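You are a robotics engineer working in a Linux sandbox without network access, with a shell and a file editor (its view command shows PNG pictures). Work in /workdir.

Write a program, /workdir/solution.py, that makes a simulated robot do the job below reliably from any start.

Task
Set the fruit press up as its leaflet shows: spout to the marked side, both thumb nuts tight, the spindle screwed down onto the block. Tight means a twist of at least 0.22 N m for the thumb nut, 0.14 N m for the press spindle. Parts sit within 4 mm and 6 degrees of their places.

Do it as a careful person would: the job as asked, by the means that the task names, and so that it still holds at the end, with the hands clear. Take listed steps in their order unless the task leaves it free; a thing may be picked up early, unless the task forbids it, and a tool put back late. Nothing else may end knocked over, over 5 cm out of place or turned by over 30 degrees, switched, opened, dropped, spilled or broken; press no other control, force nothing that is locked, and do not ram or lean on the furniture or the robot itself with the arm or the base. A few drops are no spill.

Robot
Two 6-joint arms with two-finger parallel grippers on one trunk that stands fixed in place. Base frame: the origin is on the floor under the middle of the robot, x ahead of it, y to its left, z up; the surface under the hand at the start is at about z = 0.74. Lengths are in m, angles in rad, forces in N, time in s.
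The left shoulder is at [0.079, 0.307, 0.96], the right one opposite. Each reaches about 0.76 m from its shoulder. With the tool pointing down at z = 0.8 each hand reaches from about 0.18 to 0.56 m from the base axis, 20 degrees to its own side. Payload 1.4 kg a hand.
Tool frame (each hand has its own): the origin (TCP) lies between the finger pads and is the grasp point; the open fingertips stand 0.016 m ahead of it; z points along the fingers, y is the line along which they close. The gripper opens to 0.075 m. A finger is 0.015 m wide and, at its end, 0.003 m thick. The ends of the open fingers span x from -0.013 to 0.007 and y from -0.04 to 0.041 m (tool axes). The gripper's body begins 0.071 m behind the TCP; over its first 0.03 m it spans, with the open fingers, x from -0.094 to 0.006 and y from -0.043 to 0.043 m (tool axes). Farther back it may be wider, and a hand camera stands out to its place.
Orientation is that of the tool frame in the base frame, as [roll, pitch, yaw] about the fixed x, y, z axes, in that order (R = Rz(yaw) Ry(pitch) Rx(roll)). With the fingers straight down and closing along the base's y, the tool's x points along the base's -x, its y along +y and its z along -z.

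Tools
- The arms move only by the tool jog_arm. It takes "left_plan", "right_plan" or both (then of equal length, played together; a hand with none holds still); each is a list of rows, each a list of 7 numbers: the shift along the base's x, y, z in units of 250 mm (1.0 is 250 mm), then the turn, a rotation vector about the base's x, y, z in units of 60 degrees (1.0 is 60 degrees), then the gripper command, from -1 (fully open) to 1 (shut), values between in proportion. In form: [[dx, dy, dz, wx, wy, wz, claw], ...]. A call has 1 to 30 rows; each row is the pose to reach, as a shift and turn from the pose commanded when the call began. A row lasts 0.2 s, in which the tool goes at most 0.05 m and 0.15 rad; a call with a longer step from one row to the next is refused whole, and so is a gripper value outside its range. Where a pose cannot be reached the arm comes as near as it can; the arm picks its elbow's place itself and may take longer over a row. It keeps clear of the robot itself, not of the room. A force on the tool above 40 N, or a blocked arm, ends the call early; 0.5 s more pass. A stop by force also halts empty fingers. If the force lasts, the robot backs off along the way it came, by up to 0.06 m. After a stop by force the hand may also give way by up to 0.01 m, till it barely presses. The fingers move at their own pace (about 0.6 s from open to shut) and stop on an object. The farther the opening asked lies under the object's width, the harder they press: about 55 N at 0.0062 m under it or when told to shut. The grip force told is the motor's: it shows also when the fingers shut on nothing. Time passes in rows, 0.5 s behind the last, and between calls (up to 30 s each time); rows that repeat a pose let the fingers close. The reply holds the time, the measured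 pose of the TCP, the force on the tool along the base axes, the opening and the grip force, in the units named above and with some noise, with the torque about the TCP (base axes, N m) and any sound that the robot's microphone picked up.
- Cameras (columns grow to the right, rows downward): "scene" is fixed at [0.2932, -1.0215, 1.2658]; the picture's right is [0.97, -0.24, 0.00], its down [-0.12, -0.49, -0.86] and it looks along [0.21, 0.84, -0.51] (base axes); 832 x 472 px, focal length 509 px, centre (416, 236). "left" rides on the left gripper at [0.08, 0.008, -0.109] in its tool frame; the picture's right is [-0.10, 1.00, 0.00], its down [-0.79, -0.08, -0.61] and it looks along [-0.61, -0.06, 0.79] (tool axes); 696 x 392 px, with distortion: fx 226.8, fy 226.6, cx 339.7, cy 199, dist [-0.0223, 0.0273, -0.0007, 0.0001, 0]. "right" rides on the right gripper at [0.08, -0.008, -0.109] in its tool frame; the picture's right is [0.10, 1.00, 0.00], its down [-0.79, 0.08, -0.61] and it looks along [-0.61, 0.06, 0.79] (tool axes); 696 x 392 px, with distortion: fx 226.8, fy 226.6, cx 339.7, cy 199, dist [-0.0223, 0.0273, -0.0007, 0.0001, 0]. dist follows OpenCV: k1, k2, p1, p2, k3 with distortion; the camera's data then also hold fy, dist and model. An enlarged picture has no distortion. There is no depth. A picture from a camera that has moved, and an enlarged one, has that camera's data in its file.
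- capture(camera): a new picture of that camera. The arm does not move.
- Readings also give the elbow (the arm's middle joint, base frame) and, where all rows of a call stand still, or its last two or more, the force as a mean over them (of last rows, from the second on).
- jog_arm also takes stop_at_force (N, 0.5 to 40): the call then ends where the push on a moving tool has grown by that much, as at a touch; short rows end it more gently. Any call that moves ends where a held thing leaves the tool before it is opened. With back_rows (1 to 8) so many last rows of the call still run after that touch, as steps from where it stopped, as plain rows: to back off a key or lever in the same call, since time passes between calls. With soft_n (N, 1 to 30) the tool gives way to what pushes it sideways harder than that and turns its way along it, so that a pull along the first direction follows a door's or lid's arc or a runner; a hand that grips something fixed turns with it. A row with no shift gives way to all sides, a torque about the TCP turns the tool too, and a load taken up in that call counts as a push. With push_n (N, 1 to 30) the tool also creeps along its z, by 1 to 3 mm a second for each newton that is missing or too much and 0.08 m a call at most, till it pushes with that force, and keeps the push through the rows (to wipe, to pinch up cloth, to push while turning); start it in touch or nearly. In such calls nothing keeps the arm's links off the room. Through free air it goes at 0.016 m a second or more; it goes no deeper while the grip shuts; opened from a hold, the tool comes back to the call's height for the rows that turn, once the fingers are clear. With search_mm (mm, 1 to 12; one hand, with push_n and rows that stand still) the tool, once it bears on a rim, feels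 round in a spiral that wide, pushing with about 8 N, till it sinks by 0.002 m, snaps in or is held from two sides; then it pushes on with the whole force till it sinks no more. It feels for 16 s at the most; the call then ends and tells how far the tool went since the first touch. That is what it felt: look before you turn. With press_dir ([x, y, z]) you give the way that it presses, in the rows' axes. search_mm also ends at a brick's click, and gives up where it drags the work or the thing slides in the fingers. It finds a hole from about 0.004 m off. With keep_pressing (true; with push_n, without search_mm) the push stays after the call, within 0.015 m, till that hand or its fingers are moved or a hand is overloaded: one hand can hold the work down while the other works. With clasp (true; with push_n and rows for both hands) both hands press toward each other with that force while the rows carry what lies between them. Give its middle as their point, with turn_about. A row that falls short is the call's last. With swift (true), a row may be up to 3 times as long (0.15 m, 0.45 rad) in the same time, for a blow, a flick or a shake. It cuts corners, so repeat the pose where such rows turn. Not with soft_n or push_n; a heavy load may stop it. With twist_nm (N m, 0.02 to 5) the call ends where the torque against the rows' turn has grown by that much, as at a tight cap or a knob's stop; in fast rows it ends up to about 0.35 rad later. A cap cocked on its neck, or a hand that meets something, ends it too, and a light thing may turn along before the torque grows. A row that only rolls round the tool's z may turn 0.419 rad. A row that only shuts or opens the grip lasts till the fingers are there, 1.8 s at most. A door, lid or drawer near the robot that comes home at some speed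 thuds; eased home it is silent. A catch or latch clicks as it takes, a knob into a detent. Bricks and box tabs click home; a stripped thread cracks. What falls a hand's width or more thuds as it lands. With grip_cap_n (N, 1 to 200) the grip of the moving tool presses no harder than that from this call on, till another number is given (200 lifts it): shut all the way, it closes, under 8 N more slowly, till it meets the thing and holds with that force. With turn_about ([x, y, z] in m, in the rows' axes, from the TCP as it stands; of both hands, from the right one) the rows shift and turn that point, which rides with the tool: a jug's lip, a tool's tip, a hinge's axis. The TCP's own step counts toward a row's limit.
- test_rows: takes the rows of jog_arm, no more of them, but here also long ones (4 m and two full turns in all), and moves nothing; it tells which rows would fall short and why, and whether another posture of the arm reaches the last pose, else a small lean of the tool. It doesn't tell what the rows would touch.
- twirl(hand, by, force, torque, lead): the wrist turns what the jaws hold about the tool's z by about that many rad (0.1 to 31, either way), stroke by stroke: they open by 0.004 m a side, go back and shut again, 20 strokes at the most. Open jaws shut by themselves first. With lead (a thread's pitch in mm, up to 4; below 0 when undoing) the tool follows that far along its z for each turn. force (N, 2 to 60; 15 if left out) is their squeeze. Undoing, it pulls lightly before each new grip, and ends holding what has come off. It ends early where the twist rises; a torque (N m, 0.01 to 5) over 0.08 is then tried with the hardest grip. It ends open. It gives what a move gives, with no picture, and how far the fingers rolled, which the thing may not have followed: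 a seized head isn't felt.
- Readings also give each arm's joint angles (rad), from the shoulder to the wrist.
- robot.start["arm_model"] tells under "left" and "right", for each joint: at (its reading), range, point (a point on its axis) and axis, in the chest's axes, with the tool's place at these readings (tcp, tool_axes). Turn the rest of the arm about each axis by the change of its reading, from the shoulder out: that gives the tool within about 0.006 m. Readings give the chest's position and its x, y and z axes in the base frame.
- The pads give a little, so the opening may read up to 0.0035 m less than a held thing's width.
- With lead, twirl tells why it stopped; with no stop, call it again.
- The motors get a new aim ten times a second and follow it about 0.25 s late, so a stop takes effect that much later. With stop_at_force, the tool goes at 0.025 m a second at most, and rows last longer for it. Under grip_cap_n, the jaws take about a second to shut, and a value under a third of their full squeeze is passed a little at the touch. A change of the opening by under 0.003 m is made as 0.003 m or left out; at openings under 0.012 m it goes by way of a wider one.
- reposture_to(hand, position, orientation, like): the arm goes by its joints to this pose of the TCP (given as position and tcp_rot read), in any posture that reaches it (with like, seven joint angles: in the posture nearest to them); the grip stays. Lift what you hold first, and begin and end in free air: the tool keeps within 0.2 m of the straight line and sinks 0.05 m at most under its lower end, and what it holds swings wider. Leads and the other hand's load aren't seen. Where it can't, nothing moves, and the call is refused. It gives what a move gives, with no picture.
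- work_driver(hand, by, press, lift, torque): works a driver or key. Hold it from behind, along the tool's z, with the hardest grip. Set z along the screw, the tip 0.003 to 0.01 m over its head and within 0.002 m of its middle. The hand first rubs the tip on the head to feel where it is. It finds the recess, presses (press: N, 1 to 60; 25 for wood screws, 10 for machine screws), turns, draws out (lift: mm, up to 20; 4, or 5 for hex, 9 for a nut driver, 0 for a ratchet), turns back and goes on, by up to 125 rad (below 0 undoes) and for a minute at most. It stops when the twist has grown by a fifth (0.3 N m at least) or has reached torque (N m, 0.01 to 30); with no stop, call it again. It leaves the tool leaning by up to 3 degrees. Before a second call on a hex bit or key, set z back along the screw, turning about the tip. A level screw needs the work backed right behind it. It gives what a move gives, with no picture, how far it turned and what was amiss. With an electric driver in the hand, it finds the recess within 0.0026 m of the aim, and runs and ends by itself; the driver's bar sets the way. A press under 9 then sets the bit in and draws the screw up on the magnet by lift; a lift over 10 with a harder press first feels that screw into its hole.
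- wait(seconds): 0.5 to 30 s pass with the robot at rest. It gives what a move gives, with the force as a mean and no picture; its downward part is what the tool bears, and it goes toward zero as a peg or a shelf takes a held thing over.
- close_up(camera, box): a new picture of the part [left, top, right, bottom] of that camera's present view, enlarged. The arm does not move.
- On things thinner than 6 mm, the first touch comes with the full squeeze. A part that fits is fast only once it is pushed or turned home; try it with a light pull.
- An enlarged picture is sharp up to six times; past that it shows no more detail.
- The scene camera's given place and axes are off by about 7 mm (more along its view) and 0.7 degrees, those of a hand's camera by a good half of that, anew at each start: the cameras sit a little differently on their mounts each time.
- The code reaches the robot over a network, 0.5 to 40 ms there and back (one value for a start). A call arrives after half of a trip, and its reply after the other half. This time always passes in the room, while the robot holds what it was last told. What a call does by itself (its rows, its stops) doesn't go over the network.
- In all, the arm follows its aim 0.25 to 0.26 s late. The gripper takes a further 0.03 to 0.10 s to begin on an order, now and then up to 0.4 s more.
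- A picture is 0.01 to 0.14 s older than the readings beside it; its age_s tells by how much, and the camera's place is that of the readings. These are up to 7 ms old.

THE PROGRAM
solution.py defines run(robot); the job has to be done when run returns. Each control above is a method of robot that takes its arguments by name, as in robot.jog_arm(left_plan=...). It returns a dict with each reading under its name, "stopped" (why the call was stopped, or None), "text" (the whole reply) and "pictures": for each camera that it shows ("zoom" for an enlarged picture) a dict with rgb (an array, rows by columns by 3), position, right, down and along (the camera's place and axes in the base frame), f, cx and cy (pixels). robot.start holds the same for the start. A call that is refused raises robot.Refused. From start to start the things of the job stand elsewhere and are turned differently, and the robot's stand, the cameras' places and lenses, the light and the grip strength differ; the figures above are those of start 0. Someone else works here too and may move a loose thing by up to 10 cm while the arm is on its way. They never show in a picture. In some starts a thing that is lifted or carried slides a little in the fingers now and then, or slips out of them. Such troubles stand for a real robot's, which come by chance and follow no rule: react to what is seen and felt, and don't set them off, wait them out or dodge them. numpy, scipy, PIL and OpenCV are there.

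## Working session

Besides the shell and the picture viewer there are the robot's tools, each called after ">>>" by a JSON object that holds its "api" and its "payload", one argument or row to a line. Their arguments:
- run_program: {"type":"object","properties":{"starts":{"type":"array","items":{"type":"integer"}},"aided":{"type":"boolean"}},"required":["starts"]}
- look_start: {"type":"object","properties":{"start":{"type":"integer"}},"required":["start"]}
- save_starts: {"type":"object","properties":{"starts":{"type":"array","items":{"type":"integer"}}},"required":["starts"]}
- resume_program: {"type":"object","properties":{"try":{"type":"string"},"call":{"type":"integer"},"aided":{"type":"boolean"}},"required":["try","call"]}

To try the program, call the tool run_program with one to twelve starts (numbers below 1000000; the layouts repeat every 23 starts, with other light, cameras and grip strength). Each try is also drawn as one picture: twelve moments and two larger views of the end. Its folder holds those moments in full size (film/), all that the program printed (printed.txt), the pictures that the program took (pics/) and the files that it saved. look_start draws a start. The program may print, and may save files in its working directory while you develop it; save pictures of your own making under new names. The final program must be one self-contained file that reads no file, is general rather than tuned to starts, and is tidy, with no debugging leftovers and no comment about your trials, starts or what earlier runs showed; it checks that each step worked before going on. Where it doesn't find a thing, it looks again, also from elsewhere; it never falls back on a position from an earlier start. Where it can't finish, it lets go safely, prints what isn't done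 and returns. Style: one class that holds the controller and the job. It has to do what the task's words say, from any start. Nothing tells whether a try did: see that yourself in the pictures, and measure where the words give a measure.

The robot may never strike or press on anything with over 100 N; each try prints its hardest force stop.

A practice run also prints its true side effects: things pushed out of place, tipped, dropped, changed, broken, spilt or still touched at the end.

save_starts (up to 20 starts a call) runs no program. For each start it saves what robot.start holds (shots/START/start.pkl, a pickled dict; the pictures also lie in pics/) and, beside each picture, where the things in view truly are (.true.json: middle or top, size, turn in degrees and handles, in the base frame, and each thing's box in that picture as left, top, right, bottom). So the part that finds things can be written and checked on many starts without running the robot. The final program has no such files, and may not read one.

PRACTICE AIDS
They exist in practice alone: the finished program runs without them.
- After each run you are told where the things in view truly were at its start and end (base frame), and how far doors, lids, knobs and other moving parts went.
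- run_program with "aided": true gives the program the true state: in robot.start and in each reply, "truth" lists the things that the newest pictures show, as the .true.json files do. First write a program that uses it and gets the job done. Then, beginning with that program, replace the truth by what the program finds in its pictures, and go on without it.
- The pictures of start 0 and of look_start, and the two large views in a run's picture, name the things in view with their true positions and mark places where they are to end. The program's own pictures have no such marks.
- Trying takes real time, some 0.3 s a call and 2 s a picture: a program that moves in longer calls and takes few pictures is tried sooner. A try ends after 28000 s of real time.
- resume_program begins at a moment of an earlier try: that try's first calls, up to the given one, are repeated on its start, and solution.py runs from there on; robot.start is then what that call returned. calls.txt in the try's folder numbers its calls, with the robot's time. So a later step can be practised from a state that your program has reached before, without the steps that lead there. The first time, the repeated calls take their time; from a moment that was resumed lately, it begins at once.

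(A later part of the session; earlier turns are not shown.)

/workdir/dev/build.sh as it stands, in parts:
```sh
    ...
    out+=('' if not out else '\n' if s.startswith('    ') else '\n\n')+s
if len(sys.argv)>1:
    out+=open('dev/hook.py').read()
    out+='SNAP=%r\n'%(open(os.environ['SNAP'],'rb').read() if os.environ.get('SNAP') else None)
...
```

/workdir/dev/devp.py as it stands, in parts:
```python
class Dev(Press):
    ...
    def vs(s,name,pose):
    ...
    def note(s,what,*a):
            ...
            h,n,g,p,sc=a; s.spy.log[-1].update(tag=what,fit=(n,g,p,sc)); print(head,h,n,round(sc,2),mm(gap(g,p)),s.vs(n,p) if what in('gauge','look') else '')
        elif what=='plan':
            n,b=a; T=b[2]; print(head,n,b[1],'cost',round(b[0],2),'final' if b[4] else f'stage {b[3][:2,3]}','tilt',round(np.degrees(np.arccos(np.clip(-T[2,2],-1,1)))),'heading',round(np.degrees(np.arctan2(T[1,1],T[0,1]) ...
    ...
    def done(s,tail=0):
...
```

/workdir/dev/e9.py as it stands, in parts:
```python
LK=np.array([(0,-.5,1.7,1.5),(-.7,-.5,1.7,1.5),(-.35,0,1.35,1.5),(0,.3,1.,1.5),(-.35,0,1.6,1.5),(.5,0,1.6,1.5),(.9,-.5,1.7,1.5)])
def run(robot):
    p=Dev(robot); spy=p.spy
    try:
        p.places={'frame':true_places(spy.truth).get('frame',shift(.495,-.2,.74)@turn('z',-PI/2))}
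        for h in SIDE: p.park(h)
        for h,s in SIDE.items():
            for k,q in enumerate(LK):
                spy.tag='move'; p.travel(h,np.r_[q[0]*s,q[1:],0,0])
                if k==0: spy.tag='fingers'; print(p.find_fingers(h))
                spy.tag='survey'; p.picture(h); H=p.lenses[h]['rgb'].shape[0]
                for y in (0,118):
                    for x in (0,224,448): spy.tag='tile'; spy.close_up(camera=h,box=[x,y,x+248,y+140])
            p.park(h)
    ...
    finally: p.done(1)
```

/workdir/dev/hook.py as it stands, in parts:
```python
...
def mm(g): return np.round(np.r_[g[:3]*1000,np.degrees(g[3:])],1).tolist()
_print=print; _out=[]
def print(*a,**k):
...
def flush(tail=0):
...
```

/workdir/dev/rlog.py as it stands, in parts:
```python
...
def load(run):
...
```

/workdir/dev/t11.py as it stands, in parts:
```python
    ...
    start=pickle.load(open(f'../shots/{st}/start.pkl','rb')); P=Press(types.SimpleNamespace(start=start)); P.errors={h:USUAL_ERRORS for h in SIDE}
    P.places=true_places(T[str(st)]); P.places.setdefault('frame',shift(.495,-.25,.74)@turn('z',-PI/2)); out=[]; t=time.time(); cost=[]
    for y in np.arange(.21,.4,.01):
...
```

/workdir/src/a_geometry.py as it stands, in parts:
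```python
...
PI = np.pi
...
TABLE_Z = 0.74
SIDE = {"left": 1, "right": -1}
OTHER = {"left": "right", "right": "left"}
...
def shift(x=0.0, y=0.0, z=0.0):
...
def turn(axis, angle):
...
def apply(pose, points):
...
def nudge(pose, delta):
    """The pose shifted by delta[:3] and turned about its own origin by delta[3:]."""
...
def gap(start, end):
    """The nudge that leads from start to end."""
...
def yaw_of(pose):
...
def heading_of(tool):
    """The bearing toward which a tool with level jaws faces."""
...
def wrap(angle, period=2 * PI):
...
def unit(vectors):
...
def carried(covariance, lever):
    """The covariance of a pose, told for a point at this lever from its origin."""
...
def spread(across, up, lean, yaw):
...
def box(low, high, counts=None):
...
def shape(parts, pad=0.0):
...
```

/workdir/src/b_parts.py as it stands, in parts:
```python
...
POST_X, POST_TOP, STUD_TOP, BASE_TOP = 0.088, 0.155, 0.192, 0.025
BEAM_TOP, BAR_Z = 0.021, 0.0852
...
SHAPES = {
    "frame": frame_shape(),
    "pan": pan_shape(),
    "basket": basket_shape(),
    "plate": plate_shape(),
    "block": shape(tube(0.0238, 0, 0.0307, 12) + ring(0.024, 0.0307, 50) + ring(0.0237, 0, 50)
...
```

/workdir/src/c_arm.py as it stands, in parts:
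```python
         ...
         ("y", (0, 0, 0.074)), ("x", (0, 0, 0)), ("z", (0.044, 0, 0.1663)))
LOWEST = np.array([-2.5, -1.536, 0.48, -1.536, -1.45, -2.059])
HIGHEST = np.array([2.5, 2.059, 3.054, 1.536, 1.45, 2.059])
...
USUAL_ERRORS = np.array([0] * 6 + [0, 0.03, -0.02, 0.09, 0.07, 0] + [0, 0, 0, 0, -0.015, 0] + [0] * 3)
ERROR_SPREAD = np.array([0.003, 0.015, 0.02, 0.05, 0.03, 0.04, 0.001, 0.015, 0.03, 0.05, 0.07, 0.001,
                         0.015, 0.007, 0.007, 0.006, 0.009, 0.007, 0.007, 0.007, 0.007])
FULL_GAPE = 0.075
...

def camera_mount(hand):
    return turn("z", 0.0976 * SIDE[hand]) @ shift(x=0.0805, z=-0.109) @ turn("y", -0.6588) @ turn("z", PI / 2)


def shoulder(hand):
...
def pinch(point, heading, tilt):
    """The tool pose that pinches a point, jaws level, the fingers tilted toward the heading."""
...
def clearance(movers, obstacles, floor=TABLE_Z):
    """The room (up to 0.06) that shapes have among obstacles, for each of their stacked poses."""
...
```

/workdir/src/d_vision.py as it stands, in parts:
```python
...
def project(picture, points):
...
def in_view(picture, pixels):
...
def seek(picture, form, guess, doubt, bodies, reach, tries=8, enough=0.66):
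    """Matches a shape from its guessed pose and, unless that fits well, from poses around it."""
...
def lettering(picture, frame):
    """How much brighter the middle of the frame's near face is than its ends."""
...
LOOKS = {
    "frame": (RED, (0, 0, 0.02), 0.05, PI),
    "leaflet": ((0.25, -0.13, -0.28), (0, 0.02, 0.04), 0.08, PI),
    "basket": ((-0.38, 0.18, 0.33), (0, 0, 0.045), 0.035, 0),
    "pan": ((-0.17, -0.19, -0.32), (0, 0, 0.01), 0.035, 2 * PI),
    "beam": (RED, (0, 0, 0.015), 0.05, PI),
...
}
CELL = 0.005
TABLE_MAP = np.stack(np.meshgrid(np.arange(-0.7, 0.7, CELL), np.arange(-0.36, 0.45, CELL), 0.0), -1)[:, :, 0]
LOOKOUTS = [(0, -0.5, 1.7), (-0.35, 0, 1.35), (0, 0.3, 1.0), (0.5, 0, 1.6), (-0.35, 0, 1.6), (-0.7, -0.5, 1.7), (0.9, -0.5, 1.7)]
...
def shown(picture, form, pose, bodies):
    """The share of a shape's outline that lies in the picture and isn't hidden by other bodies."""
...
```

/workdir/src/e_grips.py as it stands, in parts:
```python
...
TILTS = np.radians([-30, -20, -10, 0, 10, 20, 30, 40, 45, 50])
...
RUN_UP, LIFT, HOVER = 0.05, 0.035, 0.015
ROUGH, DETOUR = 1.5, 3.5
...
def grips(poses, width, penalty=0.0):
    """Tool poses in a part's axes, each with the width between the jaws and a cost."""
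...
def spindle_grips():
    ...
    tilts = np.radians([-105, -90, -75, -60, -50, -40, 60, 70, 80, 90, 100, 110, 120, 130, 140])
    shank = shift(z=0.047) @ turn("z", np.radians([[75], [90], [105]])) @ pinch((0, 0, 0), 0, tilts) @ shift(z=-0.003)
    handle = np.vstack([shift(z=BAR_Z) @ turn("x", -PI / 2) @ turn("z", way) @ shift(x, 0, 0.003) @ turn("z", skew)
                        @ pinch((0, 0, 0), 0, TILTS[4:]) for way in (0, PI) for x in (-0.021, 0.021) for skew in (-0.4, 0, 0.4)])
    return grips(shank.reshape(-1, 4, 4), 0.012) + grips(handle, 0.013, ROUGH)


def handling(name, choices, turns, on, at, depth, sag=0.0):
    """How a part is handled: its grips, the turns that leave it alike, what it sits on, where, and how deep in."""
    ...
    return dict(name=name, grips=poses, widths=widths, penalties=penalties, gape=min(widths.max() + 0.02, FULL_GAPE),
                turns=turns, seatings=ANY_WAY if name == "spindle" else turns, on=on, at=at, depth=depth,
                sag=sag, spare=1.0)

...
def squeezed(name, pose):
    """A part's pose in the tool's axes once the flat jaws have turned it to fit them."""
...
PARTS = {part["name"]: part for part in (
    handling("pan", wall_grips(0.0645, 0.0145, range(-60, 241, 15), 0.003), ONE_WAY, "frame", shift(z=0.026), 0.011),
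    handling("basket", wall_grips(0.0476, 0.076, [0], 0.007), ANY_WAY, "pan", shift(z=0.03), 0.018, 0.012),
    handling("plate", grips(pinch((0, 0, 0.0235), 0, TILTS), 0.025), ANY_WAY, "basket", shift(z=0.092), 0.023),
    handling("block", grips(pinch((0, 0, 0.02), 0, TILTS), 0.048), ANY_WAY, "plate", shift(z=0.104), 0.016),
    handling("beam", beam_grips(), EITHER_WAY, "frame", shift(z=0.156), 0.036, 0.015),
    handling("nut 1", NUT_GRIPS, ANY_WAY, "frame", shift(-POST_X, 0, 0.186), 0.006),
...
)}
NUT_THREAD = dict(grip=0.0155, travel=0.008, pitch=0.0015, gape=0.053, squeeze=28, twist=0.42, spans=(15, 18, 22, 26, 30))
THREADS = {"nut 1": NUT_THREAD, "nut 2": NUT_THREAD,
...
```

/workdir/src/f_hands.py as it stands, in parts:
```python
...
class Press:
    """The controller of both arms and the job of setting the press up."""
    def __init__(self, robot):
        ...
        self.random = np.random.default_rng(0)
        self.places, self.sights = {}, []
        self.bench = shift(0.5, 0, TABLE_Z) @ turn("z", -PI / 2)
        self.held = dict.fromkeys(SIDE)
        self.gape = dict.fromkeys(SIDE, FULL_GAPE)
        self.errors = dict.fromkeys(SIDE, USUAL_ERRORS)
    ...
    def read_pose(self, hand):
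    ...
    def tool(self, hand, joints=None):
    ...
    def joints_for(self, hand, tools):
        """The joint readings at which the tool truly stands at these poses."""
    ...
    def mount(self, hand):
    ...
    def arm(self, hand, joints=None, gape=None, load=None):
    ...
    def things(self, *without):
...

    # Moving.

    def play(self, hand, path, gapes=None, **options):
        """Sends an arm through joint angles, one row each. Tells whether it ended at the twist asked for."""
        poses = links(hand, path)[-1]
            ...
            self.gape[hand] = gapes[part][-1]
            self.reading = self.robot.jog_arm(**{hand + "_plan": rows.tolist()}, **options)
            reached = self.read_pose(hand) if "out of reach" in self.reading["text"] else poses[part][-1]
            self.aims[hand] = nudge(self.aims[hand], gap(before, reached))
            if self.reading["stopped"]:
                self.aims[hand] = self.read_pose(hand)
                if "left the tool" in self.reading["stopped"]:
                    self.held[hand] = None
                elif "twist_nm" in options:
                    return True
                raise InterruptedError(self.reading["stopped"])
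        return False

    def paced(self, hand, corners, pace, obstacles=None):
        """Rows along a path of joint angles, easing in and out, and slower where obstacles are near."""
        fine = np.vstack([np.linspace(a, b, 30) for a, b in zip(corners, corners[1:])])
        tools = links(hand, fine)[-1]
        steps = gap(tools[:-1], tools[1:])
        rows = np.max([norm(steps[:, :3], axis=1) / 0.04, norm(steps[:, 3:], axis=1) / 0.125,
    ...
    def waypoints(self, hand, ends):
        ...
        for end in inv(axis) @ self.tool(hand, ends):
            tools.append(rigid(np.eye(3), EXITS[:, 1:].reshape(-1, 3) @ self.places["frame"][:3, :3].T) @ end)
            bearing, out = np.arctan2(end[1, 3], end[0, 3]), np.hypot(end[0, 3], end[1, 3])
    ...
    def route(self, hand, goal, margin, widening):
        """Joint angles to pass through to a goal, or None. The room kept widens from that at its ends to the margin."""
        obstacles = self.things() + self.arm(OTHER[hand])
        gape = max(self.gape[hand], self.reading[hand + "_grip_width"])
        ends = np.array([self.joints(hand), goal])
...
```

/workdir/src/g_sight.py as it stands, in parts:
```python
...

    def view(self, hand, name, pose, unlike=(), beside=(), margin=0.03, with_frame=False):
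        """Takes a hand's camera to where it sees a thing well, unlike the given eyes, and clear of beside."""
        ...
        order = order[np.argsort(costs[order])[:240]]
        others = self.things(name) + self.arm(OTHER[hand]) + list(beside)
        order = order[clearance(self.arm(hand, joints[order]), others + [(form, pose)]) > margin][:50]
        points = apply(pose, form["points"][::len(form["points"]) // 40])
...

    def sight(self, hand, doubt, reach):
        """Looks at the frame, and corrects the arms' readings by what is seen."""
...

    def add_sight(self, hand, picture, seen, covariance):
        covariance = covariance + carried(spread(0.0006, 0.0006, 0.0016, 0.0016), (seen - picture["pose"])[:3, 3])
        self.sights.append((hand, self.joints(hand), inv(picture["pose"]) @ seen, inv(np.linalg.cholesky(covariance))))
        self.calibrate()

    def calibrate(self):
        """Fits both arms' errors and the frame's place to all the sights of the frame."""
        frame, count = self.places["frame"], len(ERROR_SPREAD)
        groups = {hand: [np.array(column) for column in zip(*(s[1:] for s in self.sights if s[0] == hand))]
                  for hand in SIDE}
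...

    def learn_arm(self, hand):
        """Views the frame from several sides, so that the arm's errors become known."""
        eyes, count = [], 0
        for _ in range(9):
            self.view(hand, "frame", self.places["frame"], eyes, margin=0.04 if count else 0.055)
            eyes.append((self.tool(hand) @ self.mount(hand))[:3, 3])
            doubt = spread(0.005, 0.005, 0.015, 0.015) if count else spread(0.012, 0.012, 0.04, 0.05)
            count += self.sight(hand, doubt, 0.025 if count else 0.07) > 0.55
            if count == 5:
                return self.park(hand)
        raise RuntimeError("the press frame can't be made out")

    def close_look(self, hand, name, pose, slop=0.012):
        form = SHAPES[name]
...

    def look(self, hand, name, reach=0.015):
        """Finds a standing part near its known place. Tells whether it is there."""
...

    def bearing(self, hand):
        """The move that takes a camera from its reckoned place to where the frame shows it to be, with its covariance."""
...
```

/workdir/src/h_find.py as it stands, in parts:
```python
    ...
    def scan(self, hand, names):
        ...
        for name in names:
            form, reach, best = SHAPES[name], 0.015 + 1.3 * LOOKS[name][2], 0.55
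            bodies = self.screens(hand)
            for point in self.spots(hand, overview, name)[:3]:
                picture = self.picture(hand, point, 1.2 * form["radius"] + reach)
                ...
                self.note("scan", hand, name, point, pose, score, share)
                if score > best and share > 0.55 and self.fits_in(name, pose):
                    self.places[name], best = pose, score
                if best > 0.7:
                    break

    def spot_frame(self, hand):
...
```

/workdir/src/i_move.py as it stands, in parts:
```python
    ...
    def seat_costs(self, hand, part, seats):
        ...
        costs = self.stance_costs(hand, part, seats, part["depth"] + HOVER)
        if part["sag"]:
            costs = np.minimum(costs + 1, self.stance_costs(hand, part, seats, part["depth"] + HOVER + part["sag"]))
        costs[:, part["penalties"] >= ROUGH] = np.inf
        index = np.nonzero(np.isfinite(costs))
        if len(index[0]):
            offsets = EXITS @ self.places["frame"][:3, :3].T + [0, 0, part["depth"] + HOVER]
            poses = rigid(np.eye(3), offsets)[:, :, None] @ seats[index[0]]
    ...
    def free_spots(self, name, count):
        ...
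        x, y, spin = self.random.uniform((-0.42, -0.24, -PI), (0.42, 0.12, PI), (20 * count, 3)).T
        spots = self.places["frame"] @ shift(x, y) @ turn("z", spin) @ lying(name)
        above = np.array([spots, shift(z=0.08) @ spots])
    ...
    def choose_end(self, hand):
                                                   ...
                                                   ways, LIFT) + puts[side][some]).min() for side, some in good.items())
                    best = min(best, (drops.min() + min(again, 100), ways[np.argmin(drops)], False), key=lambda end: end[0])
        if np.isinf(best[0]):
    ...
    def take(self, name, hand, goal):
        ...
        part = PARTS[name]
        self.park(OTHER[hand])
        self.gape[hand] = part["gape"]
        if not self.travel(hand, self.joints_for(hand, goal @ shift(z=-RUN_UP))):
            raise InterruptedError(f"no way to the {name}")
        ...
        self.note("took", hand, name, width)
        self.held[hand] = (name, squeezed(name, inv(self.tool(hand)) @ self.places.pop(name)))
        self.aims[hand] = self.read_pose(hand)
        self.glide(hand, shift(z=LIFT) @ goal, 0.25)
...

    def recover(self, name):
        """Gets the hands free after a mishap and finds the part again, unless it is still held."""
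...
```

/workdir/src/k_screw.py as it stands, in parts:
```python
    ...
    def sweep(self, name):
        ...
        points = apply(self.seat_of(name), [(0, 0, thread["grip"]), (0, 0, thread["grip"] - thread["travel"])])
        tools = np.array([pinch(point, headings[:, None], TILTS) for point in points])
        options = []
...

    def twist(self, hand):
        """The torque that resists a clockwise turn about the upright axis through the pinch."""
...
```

```bash
cd /workdir/dev; python - <<'P'
import pickle,numpy as np
for r in ('015_start6','015_start7'):
    L=pickle.load(open(f'../runs/{r}/log.pkl','rb')); last=None; t=0
    for l in L[:90]:
        x=l['r']; t=x.get('time_s',t)
        if 'left_position' in x: pos=(x['left_position'],x['right_position'])
        for th in x.get('truth') or []:
            if th['name']=='juice pan' and l['name']=='close_up':
                if last is None or abs(np.array(th['centre'])-last[2]).max()>.002: print(r,'before',last,'now',l['n'],t,th['centre'],th['yaw'],pos)
                last=(l['n'],t,np.array(th['centre']))
    for i,l in enumerate(L):
        if l['r'].get('stopped') and 'left the' in l['r']['stopped']:
            h='left' if 'left_plan' in l['args'] else 'right'; print(r,l['n'],l['r']['stopped'],[(m['r'].get(h+'_grip_width'),m['r'].get('time_s')) for m in L[i-4:i+3]])
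P
grep -h "took" ../runs/015_*/dev.txt | awk '{print $5,$NF}' | sort | uniq -c | tr '\n' ';'; grep -h " hold " ../runs/015_*/dev.txt | awk '{n=$5; s=($5=="nut")?$7:$6; print n,s}' | sort | awk '{a[$1]=a[$1]" "$2} END{for(k in a) print k,a[k]}'
```

```text
015_start6 before None now 2 3.0 [0.504, 0.068, 0.751] -95.0 ([0.2255, 0.2996, 1.1009], [0.2059, -0.5167, 0.9696])
015_start6 before (27, 49.1, array([0.504, 0.068, 0.751])) now 30 59.9 [0.447, 0.079, 0.751] -95.0 ([0.2079, 0.3215, 1.0228], [0.4435, 0.1021, 0.8161])
015_start6 before (30, 59.9, array([0.447, 0.079, 0.751])) now 36 73.2 [0.439, 0.081, 0.751] -95.0 ([0.2077, 0.3214, 1.0227], [0.3773, 0.1121, 0.8144])
015_start6 before (38, 74.8, array([0.439, 0.081, 0.751])) now 48 84.9 [0.434, 0.079, 0.783] -99.0 ([0.2076, 0.3214, 1.0225], [0.4051, 0.1336, 0.8058])
015_start6 before (48, 84.9, array([0.434, 0.079, 0.783])) now 56 97.8 [0.475, -0.147, 0.805] -90.0 ([0.2075, 0.3214, 1.0225], [0.4419, -0.1033, 0.8218])
015_start6 before (61, 102.3, array([ 0.476, -0.148,  0.805])) now 67 107.3 [0.476, -0.152, 0.789] -90.0 ([0.4186, -0.0211, 0.9558], [0.4418, -0.106, 0.806])
015_start6 before (70, 107.3, array([ 0.476, -0.152,  0.789])) now 76 111.7 [0.478, -0.15, 0.792] -90.0 ([0.4187, -0.0212, 0.9559], [0.4438, -0.1038, 0.8094])
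015_start6 before (79, 111.7, array([ 0.478, -0.15 ,  0.792])) now 88 122.4 [0.481, -0.15, 0.777] -91.0 ([0.4189, -0.0214, 0.9562], [0.4235, -0.1273, 0.8275])
015_start6 899 stopped in row 2 (right hand): the held thing left the tool; the commanded pose is now the measured one [(0.0578, 1377.5), (None, None), (0.0574, 1378.6), (None, None), (0.0376, 1380.4), (0.0376, 1381.3), (0.0376, 1382.2)]
015_start6 902 stopped in row 5 (right hand): the held thing left the tool; the commanded pose is now the measured one [(None, None), (0.0376, 1380.4), (0.0376, 1381.3), (0.0376, 1382.2), (0.0329, 1384.0)]
015_start7 before None now 2 2.8 [0.347, 0.274, 0.751] -144.0 ([0.2251, 0.2987, 1.1008], [0.2827, -0.179, 1.0032])
015_start7 before (27, 50.7, array([0.347, 0.274, 0.751])) now 30 61.4 [0.291, 0.287, 0.751] -144.0 ([0.2853, 0.2926, 0.7938], [0.2075, -0.3229, 1.0221])
015_start7 before (38, 73.7, array([0.291, 0.287, 0.751])) now 48 82.3 [0.295, 0.286, 0.785] -145.0 ([0.3215, 0.2129, 0.7982], [0.2071, -0.3229, 1.0217])
015_start7 before (48, 82.3, array([0.295, 0.286, 0.785])) now 50 91.6 [0.427, 0.2, 0.786] -104.0 ([0.4947, 0.1616, 0.7995], [0.2069, -0.323, 1.022])
015_start7 before (50, 91.6, array([0.427, 0.2  , 0.786])) now 56 99.3 [0.426, 0.202, 0.751] -104.0 ([0.492, 0.1643, 0.8104], [0.2068, -0.323, 1.022])
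015_start7 before (60, 108.8, array([0.426, 0.202, 0.751])) now 69 117.8 [0.422, 0.204, 0.784] -101.0 ([0.3848, 0.169, 0.794], [0.2066, -0.323, 1.0219])
015_start7 before (69, 117.8, array([0.422, 0.204, 0.784])) now 78 132.8 [0.476, -0.052, 0.802] -88.0 ([0.446, -0.0942, 0.8169], [0.2065, -0.323, 1.0218])
015_start7 before (83, 135.7, array([ 0.476, -0.052,  0.802])) now 89 140.5 [0.479, -0.049, 0.79] -90.0 ([0.4477, -0.0914, 0.8052], [0.4458, -0.2328, 0.9688])
015_start7 632 stopped in row 3 (right hand): the held thing left the tool; the commanded pose is now the measured one [(0.0329, 977.0), (0.0329, 977.8), (0.0105, 978.9), (0.0105, 980.6), (0.0, 982.0), (0.0, 983.0), (0.033, 984.1)]
015_start7 847 stopped in row 3 (right hand): the held thing left the tool; the commanded pose is now the measured one [(0.0576, 1317.2), (None, None), (0.0576, 1318.3), (None, None), (0.0373, 1320.1), (0.0373, 1321.0), (0.0373, 1321.9)]
015_start7 850 stopped in row 4 (right hand): the held thing left the tool; the commanded pose is now the measured one [(None, None), (0.0373, 1320.1), (0.0373, 1321.0), (0.0373, 1321.9), (0.0317, 1323.2)]
      1 basket 0.0078;      1 basket 0.0093;      1 basket 0.0095;      1 basket 0.0097;      1 beam 0.0357;     13 beam 0.0358;      1 beam 0.0359;      1 beam 0.036;      1 beam 0.0376;      1 block 0.046;      2 block 0.0464;      1 block 0.0465;      1 nut 0.0309;      1 nut 0.0315;      1 nut 0.0317;      1 nut 0.0319;      1 nut 0.0327;      1 nut 0.0329;      1 pan 0.0018;      1 pan 0.0021;      1 pan 0.0023;      1 pan 0.0024;      1 pan 0.003;      1 plate 0.0243;      1 plate 0.0244;      2 plate 0.0246;      1 spindle 0.0102;      1 spindle 0.0104;      2 spindle 0.0105;      1 spindle 0.0106;      1 spindle 0.0127;pan  0.62 0.63 0.63 0.69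 0.7 0.71 0.71 0.72 0.72 0.72
spindle  0.41 0.49 0.51 0.6 0.61 0.61 0.62 0.64 0.66 0.69 0.81
basket  0.57 0.61 0.63 0.68 0.69 0.7 0.72 0.72
nut  0.73 0.74 0.74 0.75 0.77 0.78 0.78 0.78 0.79 0.79 0.8 0.81
block  0.65 0.65 0.72 0.74 0.75 0.76 0.77 0.78
beam  0.71 0.73 0.73 0.73 0.73 0.74 0.74 0.74 0.74 0.74 0.75 0.75 0.75 0.75 0.75 0.76 0.76 0.76 0.77 0.77 0.77 0.77 0.77 0.78 0.78 0.78 0.78 0.79 0.79 0.79 0.8 0.8 0.82 0.83
plate  0.59 0.62 0.66 0.67 0.7 0.71 0.73 0.73
```

```bash
cd /workdir; cp -r src /tmp/src_bak1; python - <<'P'
def sub(f,a,b,c=1):
    s=open(f).read(); assert a in s,(f,a); open(f,'w').write(s.replace(a,b) if c==0 else s.replace(a,b,c))
def cut(f,a,b,new):
    s=open(f).read(); i=s.index(a); j=s.index(b,i) if b else len(s); open(f,'w').write(s[:i]+new+s[j:])

f='src/c_arm.py'
sub(f,'-1.536, 0.48,','-1.536, 0.4,')
sub(f,'0.02, 0.05, 0.03, 0.04, 0.001','0.02, 0.07, 0.04, 0.05, 0.001')
sub(f,'\n\n\ndef camera_mount','\nWALL = shape(box((-3, 0, -3), (3, 3, 3)))\n\n\ndef camera_mount')

f='src/e_grips.py'
sub(f,'''pinch((0, 0, 0), 0, tilts) @ shift(z=-0.003)
''','''pinch((0, 0, 0), 0, tilts)
''')
sub(f,'''    return grips(shank.reshape(-1, 4, 4), 0.012) + grips(handle, 0.013, ROUGH)''','''    shank = shank.reshape(-1, 4, 4)
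    return grips(shank, 0.012) + grips(shank @ shift(z=-0.002), 0.012, 0.8) + grips(handle, 0.013, ROUGH)''')
sub(f,'on, at, depth, sag=0.0):','on, at, depth):')
sub(f,'''depth=depth,
                sag=sag, spare=1.0)''','''depth=depth, spare=1.0)''')
sub(f,'0.018, 0.012),','0.018),')
sub(f,'0.036, 0.015),','0.034),')
cut(f,'NUT_THREAD =',None,'''NUT_THREAD = dict(grip=0.017, deeper=0.004, travel=0.0087, pitch=0.0015, gape=0.053, twist=0.42, step=0.045,
                  spans=(15, 18, 22, 26, 30))
SPINDLE_THREAD = dict(grip=BAR_Z, deeper=0.008, travel=0.012, pitch=0.003, gape=FULL_GAPE, twist=0.32, step=0.028, spans=(21,))
THREADS = {"nut 1": NUT_THREAD, "nut 2": NUT_THREAD, "spindle": SPINDLE_THREAD}


def turning_grip(name, point, heading, tilt):
    return pinch(point, heading, tilt) @ shift(z=THREADS[name]["deeper"])
''')

f='src/f_hands.py'
sub(f,'''        self.places, self.sights = {}, []
''','''        self.places, self.lost, self.scores = {}, {}, {}
        self.sights, self.letterings = [], []
''')
sub(f,'''        self.held = dict.fromkeys(SIDE)
''','''        self.fence = (0.25, STUD_TOP)
        self.held = dict.fromkeys(SIDE)
''')
sub(f,'''    # Moving.
''','''    def obstacles(self, hand, *without):
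        """What a moving arm keeps clear of: things, the other arm, and the fence around and over the bench."""
        back, top = self.fence
        walls = [shift(y=back), *turn("z", np.array([-PI, PI]) / 2) @ shift(y=0.75), shift(z=top) @ turn("x", -PI / 2)]
        return self.things(*without) + self.arm(OTHER[hand]) + [(WALL, self.bench @ wall) for wall in walls]

    # Moving.

    def lose(self, hand):
        if self.held[hand]:
            name, pose = self.held[hand]
            self.lost[name], self.held[hand] = self.tool(hand) @ pose, None
''')
sub(f,'''            self.reading = self.robot.jog_arm(**{hand + "_plan": rows.tolist()}, **options)
''','''            try:
                self.reading = self.robot.jog_arm(**{hand + "_plan": rows.tolist()}, **options)
            except self.robot.Refused as refusal:
                raise InterruptedError(str(refusal)) from refusal
''')
sub(f,'''                if "left the tool" in self.reading["stopped"]:
                    self.held[hand] = None
                elif "twist_nm" in options:
                    return True
                raise InterruptedError(self.reading["stopped"])
''','''                if "twist_nm" in options:
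                    return True
                if "left the tool" in self.reading["stopped"]:
                    self.lose(hand)
                raise InterruptedError(self.reading["stopped"])
            for side, load in self.held.items():
                if load and self.reading[side + "_grip_width"] < PARTS[load[0]]["widths"].min() / 4:
                    self.lose(side)
                    raise InterruptedError(f"the {load[0]} is not in the fingers")
''')
sub(f,'Tells whether it ended at the twist asked for.','Tells whether a turn that watches its twist was cut short.')
sub(f,'self.places["frame"][:3, :3].T) @ end)','self.bench[:3, :3].T) @ end)')
sub(f,'obstacles = self.things() + self.arm(OTHER[hand])\n        gape','obstacles = self.obstacles(hand)\n        gape')

f='src/g_sight.py'
sub(f,'others = self.things(name) + self.arm(OTHER[hand]) + list(beside)','others = self.things(name) + self.arm(OTHER[hand]) + list(beside)\n        obstacles = self.obstacles(hand, name) + list(beside) + [(form, pose)]')
sub(f,'joints[order]), others + [(form, pose)]) > margin]','joints[order]), obstacles) > margin]')
sub(f,'''        self.calibrate()

''','''        self.calibrate()
        face = apply(seen, [(-0.07, -0.08, 0.0135), (0.07, -0.08, 0.0135)])
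        if in_view(picture, project(picture, face)).all() and unit(face[0] - picture["pose"][:3, 3]) @ seen[:3, 1] > 0.35:
            self.letterings.append(lettering(picture, seen))

''')
cut(f,'    def sight(','    def add_sight','''    def sight(self, hand, slop):
        """Looks at the frame, and corrects the arms' readings by what is seen. Tells whether it was made out."""
        picture = self.picture(hand, apply(self.bench, (0, 0, 0.08))[0], 0.13 + 0.01 * slop)
        doubt = carried(slop ** 2 * spread(0.005, 0.005, 0.015, 0.015), (self.bench - picture["pose"])[:3, 3])
        bodies = self.screens(hand, "frame")
        seen, covariance, score = seek(picture, SHAPES["frame"], self.bench, doubt, bodies, 0.025 * slop, 16 * slop)
        self.note("sight", hand, score, mm(gap(self.bench, seen)))
        if score < 0.58 or shown(picture, SHAPES["frame"], seen, bodies) < 0.6:
            return False
        self.add_sight(hand, picture, seen, covariance)
        return True

''')
cut(f,'    def learn_arm','    def close_look','''    def learn_arm(self, hand):
        """Views the frame from several sides, so that the arm's errors become known."""
        eyes, count = [], 0
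        for _ in range(12):
            self.view(hand, "frame", self.bench, eyes, margin=0.04)
            eyes.append((self.tool(hand) @ self.mount(hand))[:3, 3])
            count += self.sight(hand, 1 if count else 2)
            if count == 5:
                return self.park(hand)
        raise RuntimeError("the press frame can't be made out")

''')
cut(f,'    def look(','    def bearing','''    def look(self, hand, name, reach=0.015, lean=0.006):
        """Finds a part near its known place. Tells whether it is there."""
        form, guess, bodies = SHAPES[name], self.places[name], self.screens(hand, name)
        doubt = spread(0.6 * reach, 0.002 + 0.03 * lean, max(lean, 0.08 * (name == "spindle")), 0.3 if "nut" in name else 0.08)
        picture = self.close_look(hand, name, guess, reach)
        pose, _, score = seek(picture, form, guess, doubt, bodies, reach, 8 + int(100 * lean))
        self.note("look", hand, name, guess, pose, score)
        if score > 0.5:
            self.places[name] = pose
        return score > 0.5

''')

f='src/h_find.py'
sub(f,'''            form, reach, best = SHAPES[name], 0.015 + 1.3 * LOOKS[name][2], 0.55
            bodies = self.screens(hand)
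''','''            form, reach, bodies = SHAPES[name], 0.015 + 1.3 * LOOKS[name][2], self.screens(hand, name)
''')
sub(f,'''                if score > best and share > 0.55 and self.fits_in(name, pose):
                    self.places[name], best = pose, score
                if best > 0.7:
                    break
''','''                if score > self.scores[name] and share > 0.55 and self.fits_in(name, pose):
                    self.places[name], self.scores[name] = pose, score
                if self.scores[name] > SURE:
                    break
''')
open(f,'a').write('''
    def lookouts(self, hands=SIDE):
        """Takes the hands from one high outlook over the table to the next."""
        for base, lift, elbow in LOOKOUTS:
            for hand in hands:
                joints = np.array([base * SIDE[hand], lift, elbow, 1.5, 0, 0])
                if clearance(self.arm(hand, joints), self.obstacles(hand)) > 0.025 and self.travel(hand, joints):
                    yield hand

    def nearer_first(self, pose):
        return sorted(SIDE, key=lambda hand: norm((pose - shoulder(hand))[:2, 3]))

    def tour(self, poses):
        """Takes a hand's camera close to each of these places on the table."""
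        for pose in poses:
            for hand in self.nearer_first(pose):
                self.park(OTHER[hand])
                if self.view(hand, "pan", shift(*pose[:2, 3], TABLE_Z), keep=True):
                    yield hand

    def inspect(self, name, lean=0.006):
        """Takes a close look at a thing, from elsewhere if need be, and forgets its place unless it is there."""
        eyes = []
        near, far = self.nearer_first(self.places[name])
        for hand in (near, near, far):
            self.park(OTHER[hand])
            if self.view(hand, name, self.places[name], eyes):
                eyes.append((self.tool(hand) @ self.mount(hand))[:3, 3])
                if self.look(hand, name, 0.025, lean) and self.fits_in(name, self.places[name]):
                    return True
        self.lost[name] = self.places.pop(name)
        return False

    def find(self, *names):
        """Looks for things: where they were, from the outlooks, and from close by all over the table."""
        for hand in SIDE:
            self.park(hand)
        fence, self.fence = self.fence, (self.fence[0], TALLEST)
        grid = self.bench @ shift(*np.mgrid[-0.5:0.51:0.2, -0.2:0.25:0.22].reshape(2, -1))
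        last = [self.lost[name] for name in names if name in self.lost]
        try:
            for viewpoints in (self.tour(last), self.lookouts(), self.tour(grid), self.lookouts()):
                missing = [name for name in names if name not in self.places]
                if not missing:
                    break
                self.scores = dict.fromkeys(missing, 0.53)
                for hand in viewpoints:
                    self.scan(hand, [name for name in missing if self.scores[name] <= SURE])
                    if min(self.scores.values()) > SURE:
                        break
                for name in missing:
                    if name in self.places and name != "leaflet":
                        self.inspect(name)
        finally:
            self.fence = fence

    def review(self, names):
        """Checks from above that loose things still stand where they did, and finds those that don't."""
        unseen = [name for name in names if name in self.places]
        for hand in SIDE:
            self.park(hand)
        for _, hand in zip(range(4), self.lookouts()):
            for name in list(unseen):
                form, pose, bodies = SHAPES[name], self.places[name], self.screens(hand, name)
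                camera = dict(self.lenses[hand], pose=self.tool(hand) @ self.mount(hand))
                camera["centre"] = np.array([camera["cx"], camera["cy"]])
                if shown(camera, form, pose, bodies) > 0.6:
                    picture = self.close_look(hand, name, pose, 0.02)
                    score = seek(picture, form, pose, spread(0.008, 0.004, 0.01, 0.03), bodies, 0.02, 3, 0.5)[2]
                    self.note("review", hand, name, score)
                    if score > 0.5:
                        unseen.remove(name)
            if not unseen:
                break
        for name in unseen:
            self.inspect(name)
        missing = [name for name in names if name not in self.places]
        if missing:
            self.find(*missing)

    def survey(self):
        """Finds the frame and its marked side, learns the arms' errors from it, and finds all other things."""
        for hand in SIDE:
            self.park(hand)
        for hand in SIDE:
            for _ in self.lookouts([hand]):
                self.find_fingers(hand)
                if self.spot_frame(hand):
                    break
            else:
                raise RuntimeError("the press frame is not to be seen")
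            self.park(hand)
        self.fence = (0.22, TALLEST)
        for hand in SIDE:
            self.learn_arm(hand)
        if max(self.letterings, default=1) < 0.12:
            self.places["frame"] = self.bench @ turn("z", PI)
        self.note("letters", np.round(self.letterings, 2))
        self.find(*list(LOOKS)[1:])
        self.fence = (0.5, -1)
''')
sub('src/d_vision.py','CELL = 0.005','CELL, TALLEST, SURE = 0.005, 0.085, 0.63')
f='src/g_sight.py'
sub(f,'margin=0.03, with_frame=False):','margin=0.03, with_frame=False, keep=False):')
sub(f,'''        others = self.things(name) + self.arm(OTHER[hand]) + list(beside)
        obstacles = self.obstacles(hand, name) + list(beside) + [(form, pose)]''','''        others = self.things(name) + self.arm(OTHER[hand]) + list(beside)
        obstacles = self.obstacles(hand) + list(beside) + [(form, pose)]''')
sub(f,', keep=False):','):')
sub('src/h_find.py',', keep=True)',')')

f='src/i_move.py'
sub(f,'''        if part["sag"]:
            costs = np.minimum(costs + 1, self.stance_costs(hand, part, seats, part["depth"] + HOVER + part["sag"]))
''','')
sub(f,'EXITS @ self.places["frame"][:3, :3].T','EXITS @ self.bench[:3, :3].T')
sub(f,'spots = self.places["frame"] @ shift(x, y)','spots = self.bench @ shift(x, y)')
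sub(f,'drops.min() + min(again, 100),','drops.min() + again,')
sub(f,'''        self.held[hand] = (name, squeezed(name, inv(self.tool(hand)) @ self.places.pop(name)))
''','''        if not part["widths"].min() / 4 < width < part["widths"].max() + 0.008:
            raise InterruptedError(f"the fingers missed the {name}")
        self.held[hand] = (name, squeezed(name, inv(self.tool(hand)) @ self.places.pop(name)))
''')
sub(f,'''        self.park(OTHER[hand])
        self.gape[hand] = part["gape"]
        if not self.travel(hand, self.joints_for(hand, goal @''','''        self.park(OTHER[hand])
        self.worker, self.gape[hand] = hand, part["gape"]
        if not self.travel(hand, self.joints_for(hand, goal @''')
cut(f,'    def recover(',None,'''    def back_off(self, hand):
        """Opens an empty hand and draws it back from whatever it is at."""
        self.relax(hand)
        self.jaws(hand, min(max(self.gape[hand], self.reading[hand + "_grip_width"] + 0.02), FULL_GAPE))
        self.glide(hand, shift(z=0.01) @ self.tool(hand) @ shift(z=-RUN_UP), 0.3)

    def set_aside(self, hand):
        """Puts a held part on a free spot of the table."""
        name, pose = self.held[hand]
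        hold = dict(PARTS[name], grips=inv(pose)[None], penalties=np.zeros(1), spare=0.2)
        ways = np.vstack([spot @ hold["turns"] for spot in self.free_spots(name, 100)])
        self.put_down(hand, ways[np.argmin(self.stance_costs(hand, hold, ways, LIFT))])

    def recover(self, name, mishaps):
        """Gets the hands free after a mishap and finds the part again, unless it is still well held."""
        hand = self.holder(name)
        if hand:
            self.relax(hand)
            if not self.check_hold(hand) and self.reading[hand + "_grip_width"] < 0.0015:
                return self.lose(hand)
            if mishaps % 3 == 0:
                self.set_aside(hand)
            return
        if self.worker:
            self.back_off(self.worker)
        seat = self.seat_of(name)
        if name in self.lost and name not in self.places and norm((self.lost[name] - seat)[:2, 3]) < 0.015:
            self.places[name] = shift(*seat[:3, 3]) @ turn("z", yaw_of(self.lost[name]))
        if name in self.places and not self.inspect(name) and norm((self.lost[name] - seat)[:2, 3]) < 0.015:
            self.places[name] = self.lost[name]
            self.inspect(name, 0.15)

    def install(self, name):
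        """Brings a part to its seat, by way of the table where the first grip doesn't suit, and tightens it."""
        mishaps = recovered = 0
        for _ in range(20):
            try:
                if recovered < mishaps:
                    recovered = mishaps
                    self.recover(name, mishaps)
                if not self.holder(name) and name not in self.places:
                    self.worker = None
                    self.find(name)
                    if name not in self.places:
                        raise RuntimeError(f"the {name} is not to be found")
                if self.seated(name):
                    return self.screw(name) if name in THREADS else None
                hand = self.holder(name) or self.take(name, *self.choose_grip(name))
                end, final = self.choose_end(hand)
                self.insert(hand, end) if final else self.put_down(hand, end)
            except InterruptedError as mishap:
                print(f"Trying again: {mishap}")
                mishaps += 1
        raise RuntimeError(f"the {name} didn't get to its place")
''')
sub('src/f_hands.py','''        self.held = dict.fromkeys(SIDE)
''','''        self.held, self.worker = dict.fromkeys(SIDE), None
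''')

f='src/k_screw.py'
sub(f,'pinch(point, headings[:, None], TILTS)','turning_grip(name, point, headings[:, None], TILTS)')
cut(f,'    def twist(',None,'''    def twist(self, hand, point):
        """The torque that resists a clockwise turn about the upright axis through a point."""
        lever = self.tool(hand)[:3, 3] - point
        return self.reading[hand + "_moment"][2] + np.cross(lever, self.reading[hand + "_contact_force"])[2]

    def swing(self, hand, name, point, tilt, heading, sink=0.0, **options):
        """Turns the tool about the upright axis through a point to a heading, sinking on the way."""
        share = np.linspace(0, 1, 13)
        start = heading + wrap(heading_of(self.tool(hand)) - heading)
        arc = shift(z=-sink * share) @ turning_grip(name, point, start + share * (heading - start), tilt)
        arc = nudge(arc, (1 - share[:, None]) ** 3 * gap(arc[0], self.tool(hand)))
        return self.play(hand, self.paced(hand, self.joints_for(hand, arc), 0.85 if options else 1.0), **options)

    def grip_point(self, hand, name):
        """Looks at a part on its thread, and tells where on the thread's axis to pinch it."""
        if not self.look(hand, name, 0.006):
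            raise InterruptedError(f"the {name} is not on its thread")
        return apply(self.places[name], (0, 0, 0.02))[0] + [0, 0, THREADS[name]["grip"] - 0.02]

    def cinch(self, hand, point, step, room, twist):
        """Turns a gripped part on in small steps, for so much room. Tells whether it stood the twist."""
        spin = shift(*point) @ turn("z", -step) @ shift(*-point)
        for _ in range(int(room / step)):
            slipped = self.play(hand, np.tile(self.joints_for(hand, spin @ self.tool(hand)), (3, 1)), twist_nm=2)
            self.note("cinch", self.twist(hand, point), heading_of(self.tool(hand)), self.reading[hand + "_grip_width"])
            if slipped or self.twist(hand, point) > twist:
                return not slipped
        return False

    def screw(self, name):
        """Turns a part down its thread, stroke by stroke, and cinches it once it resists."""
        thread = THREADS[name]
        hand, tilt, last, span = self.sweep(name)
        self.park(OTHER[hand])
        self.worker, self.gape[hand] = hand, thread["gape"]
        point = apply(self.places[name], (0, 0, thread["grip"]))[0]
        if not self.travel(hand, self.joints_for(hand, turning_grip(name, point, last + span / 2, tilt) @ shift(z=-0.03))):
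            raise InterruptedError(f"no way to the {name}")
        self.glide(hand, turning_grip(name, self.grip_point(hand, name), last + span / 2, tilt), 0.3)
        point = self.grip_point(hand, name)
        frictions, resists = [], False
        for _ in range(int(2 * PI * (thread["travel"] / thread["pitch"] + 2) / (span - 0.3))):
            first, end = last + span, last
            if name == "spindle":
                first, end = first - (first - yaw_of(self.places[name])) % (PI / 2), last + 0.13
            self.swing(hand, name, point, tilt, first)
            point = (point + self.grip_point(hand, name)) / 2
            if name == "spindle":
                first += wrap(yaw_of(self.places[name]) - first, PI / 2)
            self.settle(hand, turning_grip(name, point, first, tilt), 0.002)
            if self.jaws(hand, 0, grip_cap_n=45 if resists else 28) < 0.015:
                raise InterruptedError(f"the fingers missed the {name}")
            self.aims[hand] = self.read_pose(hand)
            friction = np.clip(np.median(frictions or [0.15]), 0.08, 0.3)
            tight = resists and self.cinch(hand, point, thread["step"], 0.6, friction + thread["twist"])
            if resists:
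                resists = False
            else:
                sink = thread["pitch"] * (first - end) / (2 * PI) + 0.002
                resists = self.swing(hand, name, point, tilt, end, sink, twist_nm=thread["twist"])
                frictions += [] if resists else [self.twist(hand, point)]
            angle = wrap(first - heading_of(self.tool(hand)))
            self.note("stroke", hand, name, angle, resists, self.twist(hand, point), point[2] - thread["grip"] - TABLE_Z)
            self.jaws(hand, thread["gape"])
            sink = thread["pitch"] * angle / (2 * PI)
            point[2] -= sink
            self.places[name] = self.places[name] @ shift(z=-sink) @ turn("z", -angle)
            if tight:
                left = self.grip_point(hand, name)[2] - thread["grip"] - self.seat_of(name)[2, 3] + thread["travel"]
                self.note("tight", name, left, friction)
                self.glide(hand, self.tool(hand) @ shift(z=-RUN_UP), 0.3)
                if left > 0.004:
                    raise InterruptedError(f"the {name} binds before it is down")
                return
        raise InterruptedError(f"the {name} doesn't get tight")
''')
open('src/m_job.py','w').write('''    # The job.

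    def withdraw(self):
        """Puts down what is held, and takes both hands clear of the press."""
        for hand in SIDE:
            for step in (self.set_aside, self.let_go, self.park):
                try:
                    if self.held[hand] or step == self.park:
                        step(hand)
                except InterruptedError as mishap:
                    print(f"While withdrawing: {mishap}")

    def work(self):
        waiting = list(PARTS)
        try:
            self.survey()
            for name in PARTS:
                if name != "pan":
                    self.review(waiting + ["rest"])
                self.install(name)
                waiting.remove(name)
                self.worker = None
            print("The press is set up.")
        except (RuntimeError, InterruptedError) as trouble:
            print(f"Giving up: {trouble}. Not done: {', '.join(waiting)}.")
        self.withdraw()
''')
open('src/z_run.py','w').write('''def run(robot):
    Press(robot).work()
''')
f='dev/devp.py'
sub(f,'''        elif what=='plan':''','''        elif what=='scan':
            h,n,pt,p,sc,sh=a; s.spy.log[-1].update(tag=what,fit=(n,p,p,sc)); print(head,h,n,round(sc,2),round(sh,2),p[:3,3],s.vs(n,p) if 'frame' in s.places and sc>.5 else '')
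        elif what=='plan':''')
open('dev/e10.py','w').write('''def run(robot):
    p=Dev(robot); inst=p.install
    def install(n):
        print('INSTALL',n); inst(n); flush()
    p.install=install
    try: p.work()
    except Exception: print(traceback.format_exc())
    finally:
        for l in _out:
            if l.startswith(('Trying','Giving','Traceback','The press','While')): _print(l[:150] if l[:5]!='Trace' else l[-300:])
        p.done(1)
''')
P
cd dev; ONLY="beam,spindle" OMP_NUM_THREADS=1 python - <<'P'
s=open('t11.py').read().replace("; out=[]; t=time","; P.bench=P.places['frame']; P.fence=(.5,-1); out=[]; t=time")
open('t11.py','w').write(s)
P
(OMP_NUM_THREADS=1 python t11.py 17 19 5 3 0 1 >/tmp/a.txt 2>&1 & OMP_NUM_THREADS=1 python t11.py 8 9 12 14 16 > /tmp/b.txt 2>&1; wait); cat /tmp/a.txt /tmp/b.txt
```

```text
17 y0.21 pan:l2.2/40 (1.3)  basket:r0.9/40 (0.6)  plate:l1.5/40 (0.9)  block:l1.8/45 (1.2)  beam:r7.2/21 (4.1) r2.5/50 (1.2)  nut 1:r2.0/45 (0.9) Sl50/110/2.2  nut 2:r1.8/30 (0.8) Sr50/130/2.1  spindle:r3.0/5 (1.2) Sr50/105/1.7  22
19 y0.21 pan:l2.1/40 (1.2)  basket:r1.0/50 (0.6)  plate:l1.3/30 (0.8)  block:l1.8/30 (1.2)  beam:r4.7/30 (4.6) l2.5/50 (1.2)  nut 1:l1.9/50 (0.8) Sl50/130/2.1  nut 2:r1.9/40 (0.8) Sr50/110/2.2  spindle:r2.7/5 (1.2) Sl50/105/1.7  22
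5 y0.22 pan:l1.8/10 (1.1)  basket:l1.7/50 (0.8)  plate:l1.6/10 (1.0)  block:l1.7/10 (1.2)  beam:l2.0/30 (0.8)  nut 1:l1.7/20 (0.8) Sl10/150/1.9  nut 2:l1.7/30 (0.8) Sl30/130/2.0  spindle:l4.0/35 (1.2) Sl40/105/1.7  25
3 y0.21 pan:l3.5/30 (1.8)  basket:r0.9/40 (0.6)  plate:l1.3/30 (0.8)  block:l1.9/45 (1.2)  beam:r2.2/45 (1.0)  nut 1:l1.9/45 (0.8) Sl50/130/2.0  nut 2:r1.8/30 (0.8) Sr50/110/2.1  spindle:r5.1/20 (5.0) r2.8/5 (1.2) Sl50/105/1.7  32
0 y0.21 pan:l4.3/20 (4.2) r2.5/30 (1.4)  basket:r1.0/10 (0.7)  plate:r1.3/30 (0.8)  block:l1.9/50 (1.3)  beam:r6.4/7 (4.0) r2.2/20 (1.3)  nut 1:r1.8/30 (0.8) Sr45/110/2.1  nut 2:r1.7/30 (0.8) Sr50/130/2.0  spindle:r3.0/5 (1.2) Sr50/105/1.7  38
1 y0.21 pan:l2.2/40 (1.3)  basket:l1.0/50 (0.6)  plate:l1.5/40 (0.9)  block:r1.8/40 (1.1)  beam:r7.3/21 (3.6) r2.1/20 (1.2)  nut 1:r1.9/30 (0.8) Sl50/110/2.1  nut 2:r1.8/30 (0.8) Sr50/130/2.0  spindle:r3.0/5 (1.2) Sr50/105/1.7  33
8 y0.21 pan:r2.5/30 (1.7)  basket:r1.1/30 (0.7)  plate:r1.6/50 (0.9)  block:r1.8/40 (1.2)  beam:r3.3/30 (1.8)  nut 1:r1.7/30 (0.8) Sr45/130/2.1  nut 2:r1.8/30 (0.8) Sr50/130/2.0  spindle:r5.1/5 (5.0) r2.9/25 (1.2) Sr45/105/1.7  32
9 y0.21 pan:r2.3/30 (1.4)  basket:r1.0/10 (0.7)  plate:l1.5/45 (1.0)  block:r1.7/30 (1.1)  beam:r2.3/40 (1.1)  nut 1:r1.8/30 (0.8) Sr45/110/2.1  nut 2:r1.8/30 (0.8) Sr50/130/2.0  spindle:r5.4/47 (5.2) r3.1/5 (1.2) Sr50/105/1.7  34
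12 y0.21 pan:r2.7/20 (1.9)  basket:r1.0/40 (0.6)  plate:r1.2/30 (0.8)  block:r1.7/20 (1.2)  beam:r7.1/17 (2.8)  nut 1:r1.8/30 (0.8) Sr45/130/2.1  nut 2:r1.7/30 (0.8) Sr50/130/2.0  spindle:r5.4/48 (5.2) l3.0/5 (1.2) Sr45/105/1.7  30
14 y0.22 pan:l2.2/40 (1.2)  basket:r1.1/10 (0.8)  plate:l1.4/40 (0.8)  block:l1.9/50 (1.2)  beam:r2.7/20 (1.5)  nut 1:r1.9/40 (0.8) Sl50/110/2.1  nut 2:r1.8/30 (0.8) Sr50/130/2.0  spindle:r5.2/19 (4.7) r2.8/5 (1.2) Sr50/105/1.7  33
16 y0.21 pan:l2.2/40 (1.2)  basket:r0.9/40 (0.5)  plate:l1.4/30 (0.8)  block:l1.7/30 (1.2)  beam:r2.0/50 (0.8)  nut 1:l1.9/50 (0.8) Sl50/130/2.0  nut 2:r1.8/30 (0.8) Sr50/130/2.0  spindle:r5.3/22 (4.7) r2.8/5 (1.2) Sl50/105/1.7  39
```

```bash
cd /workdir; python - <<'P'
s=open('dev/build.sh').read()
s=s.replace("if len(sys.argv)>1:\n    out+=open","if len(sys.argv)==1:\n    import re\n    out=re.sub(r'\\n    def note\\(self, \\*items\\):\\n        pass\\n','',out); out=re.sub(r'(?m)^ +self\\.note\\(.*\\n','',out)\nif len(sys.argv)>1:\n    out+=open")
open('dev/build.sh','w').write(s)
open('dev/e11.py','w').write('''class Stop(Exception): pass
_inst=Dev.install
def _i(s,n):
    if n=='basket': raise Stop()
    _inst(s,n)
Dev.install=_i
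''')
P
dev/build.sh; python -m pyflakes solution.py 2>/dev/null | head; dev/build.sh devp e10 e11
```

```text
1630 lines
1750 lines
```

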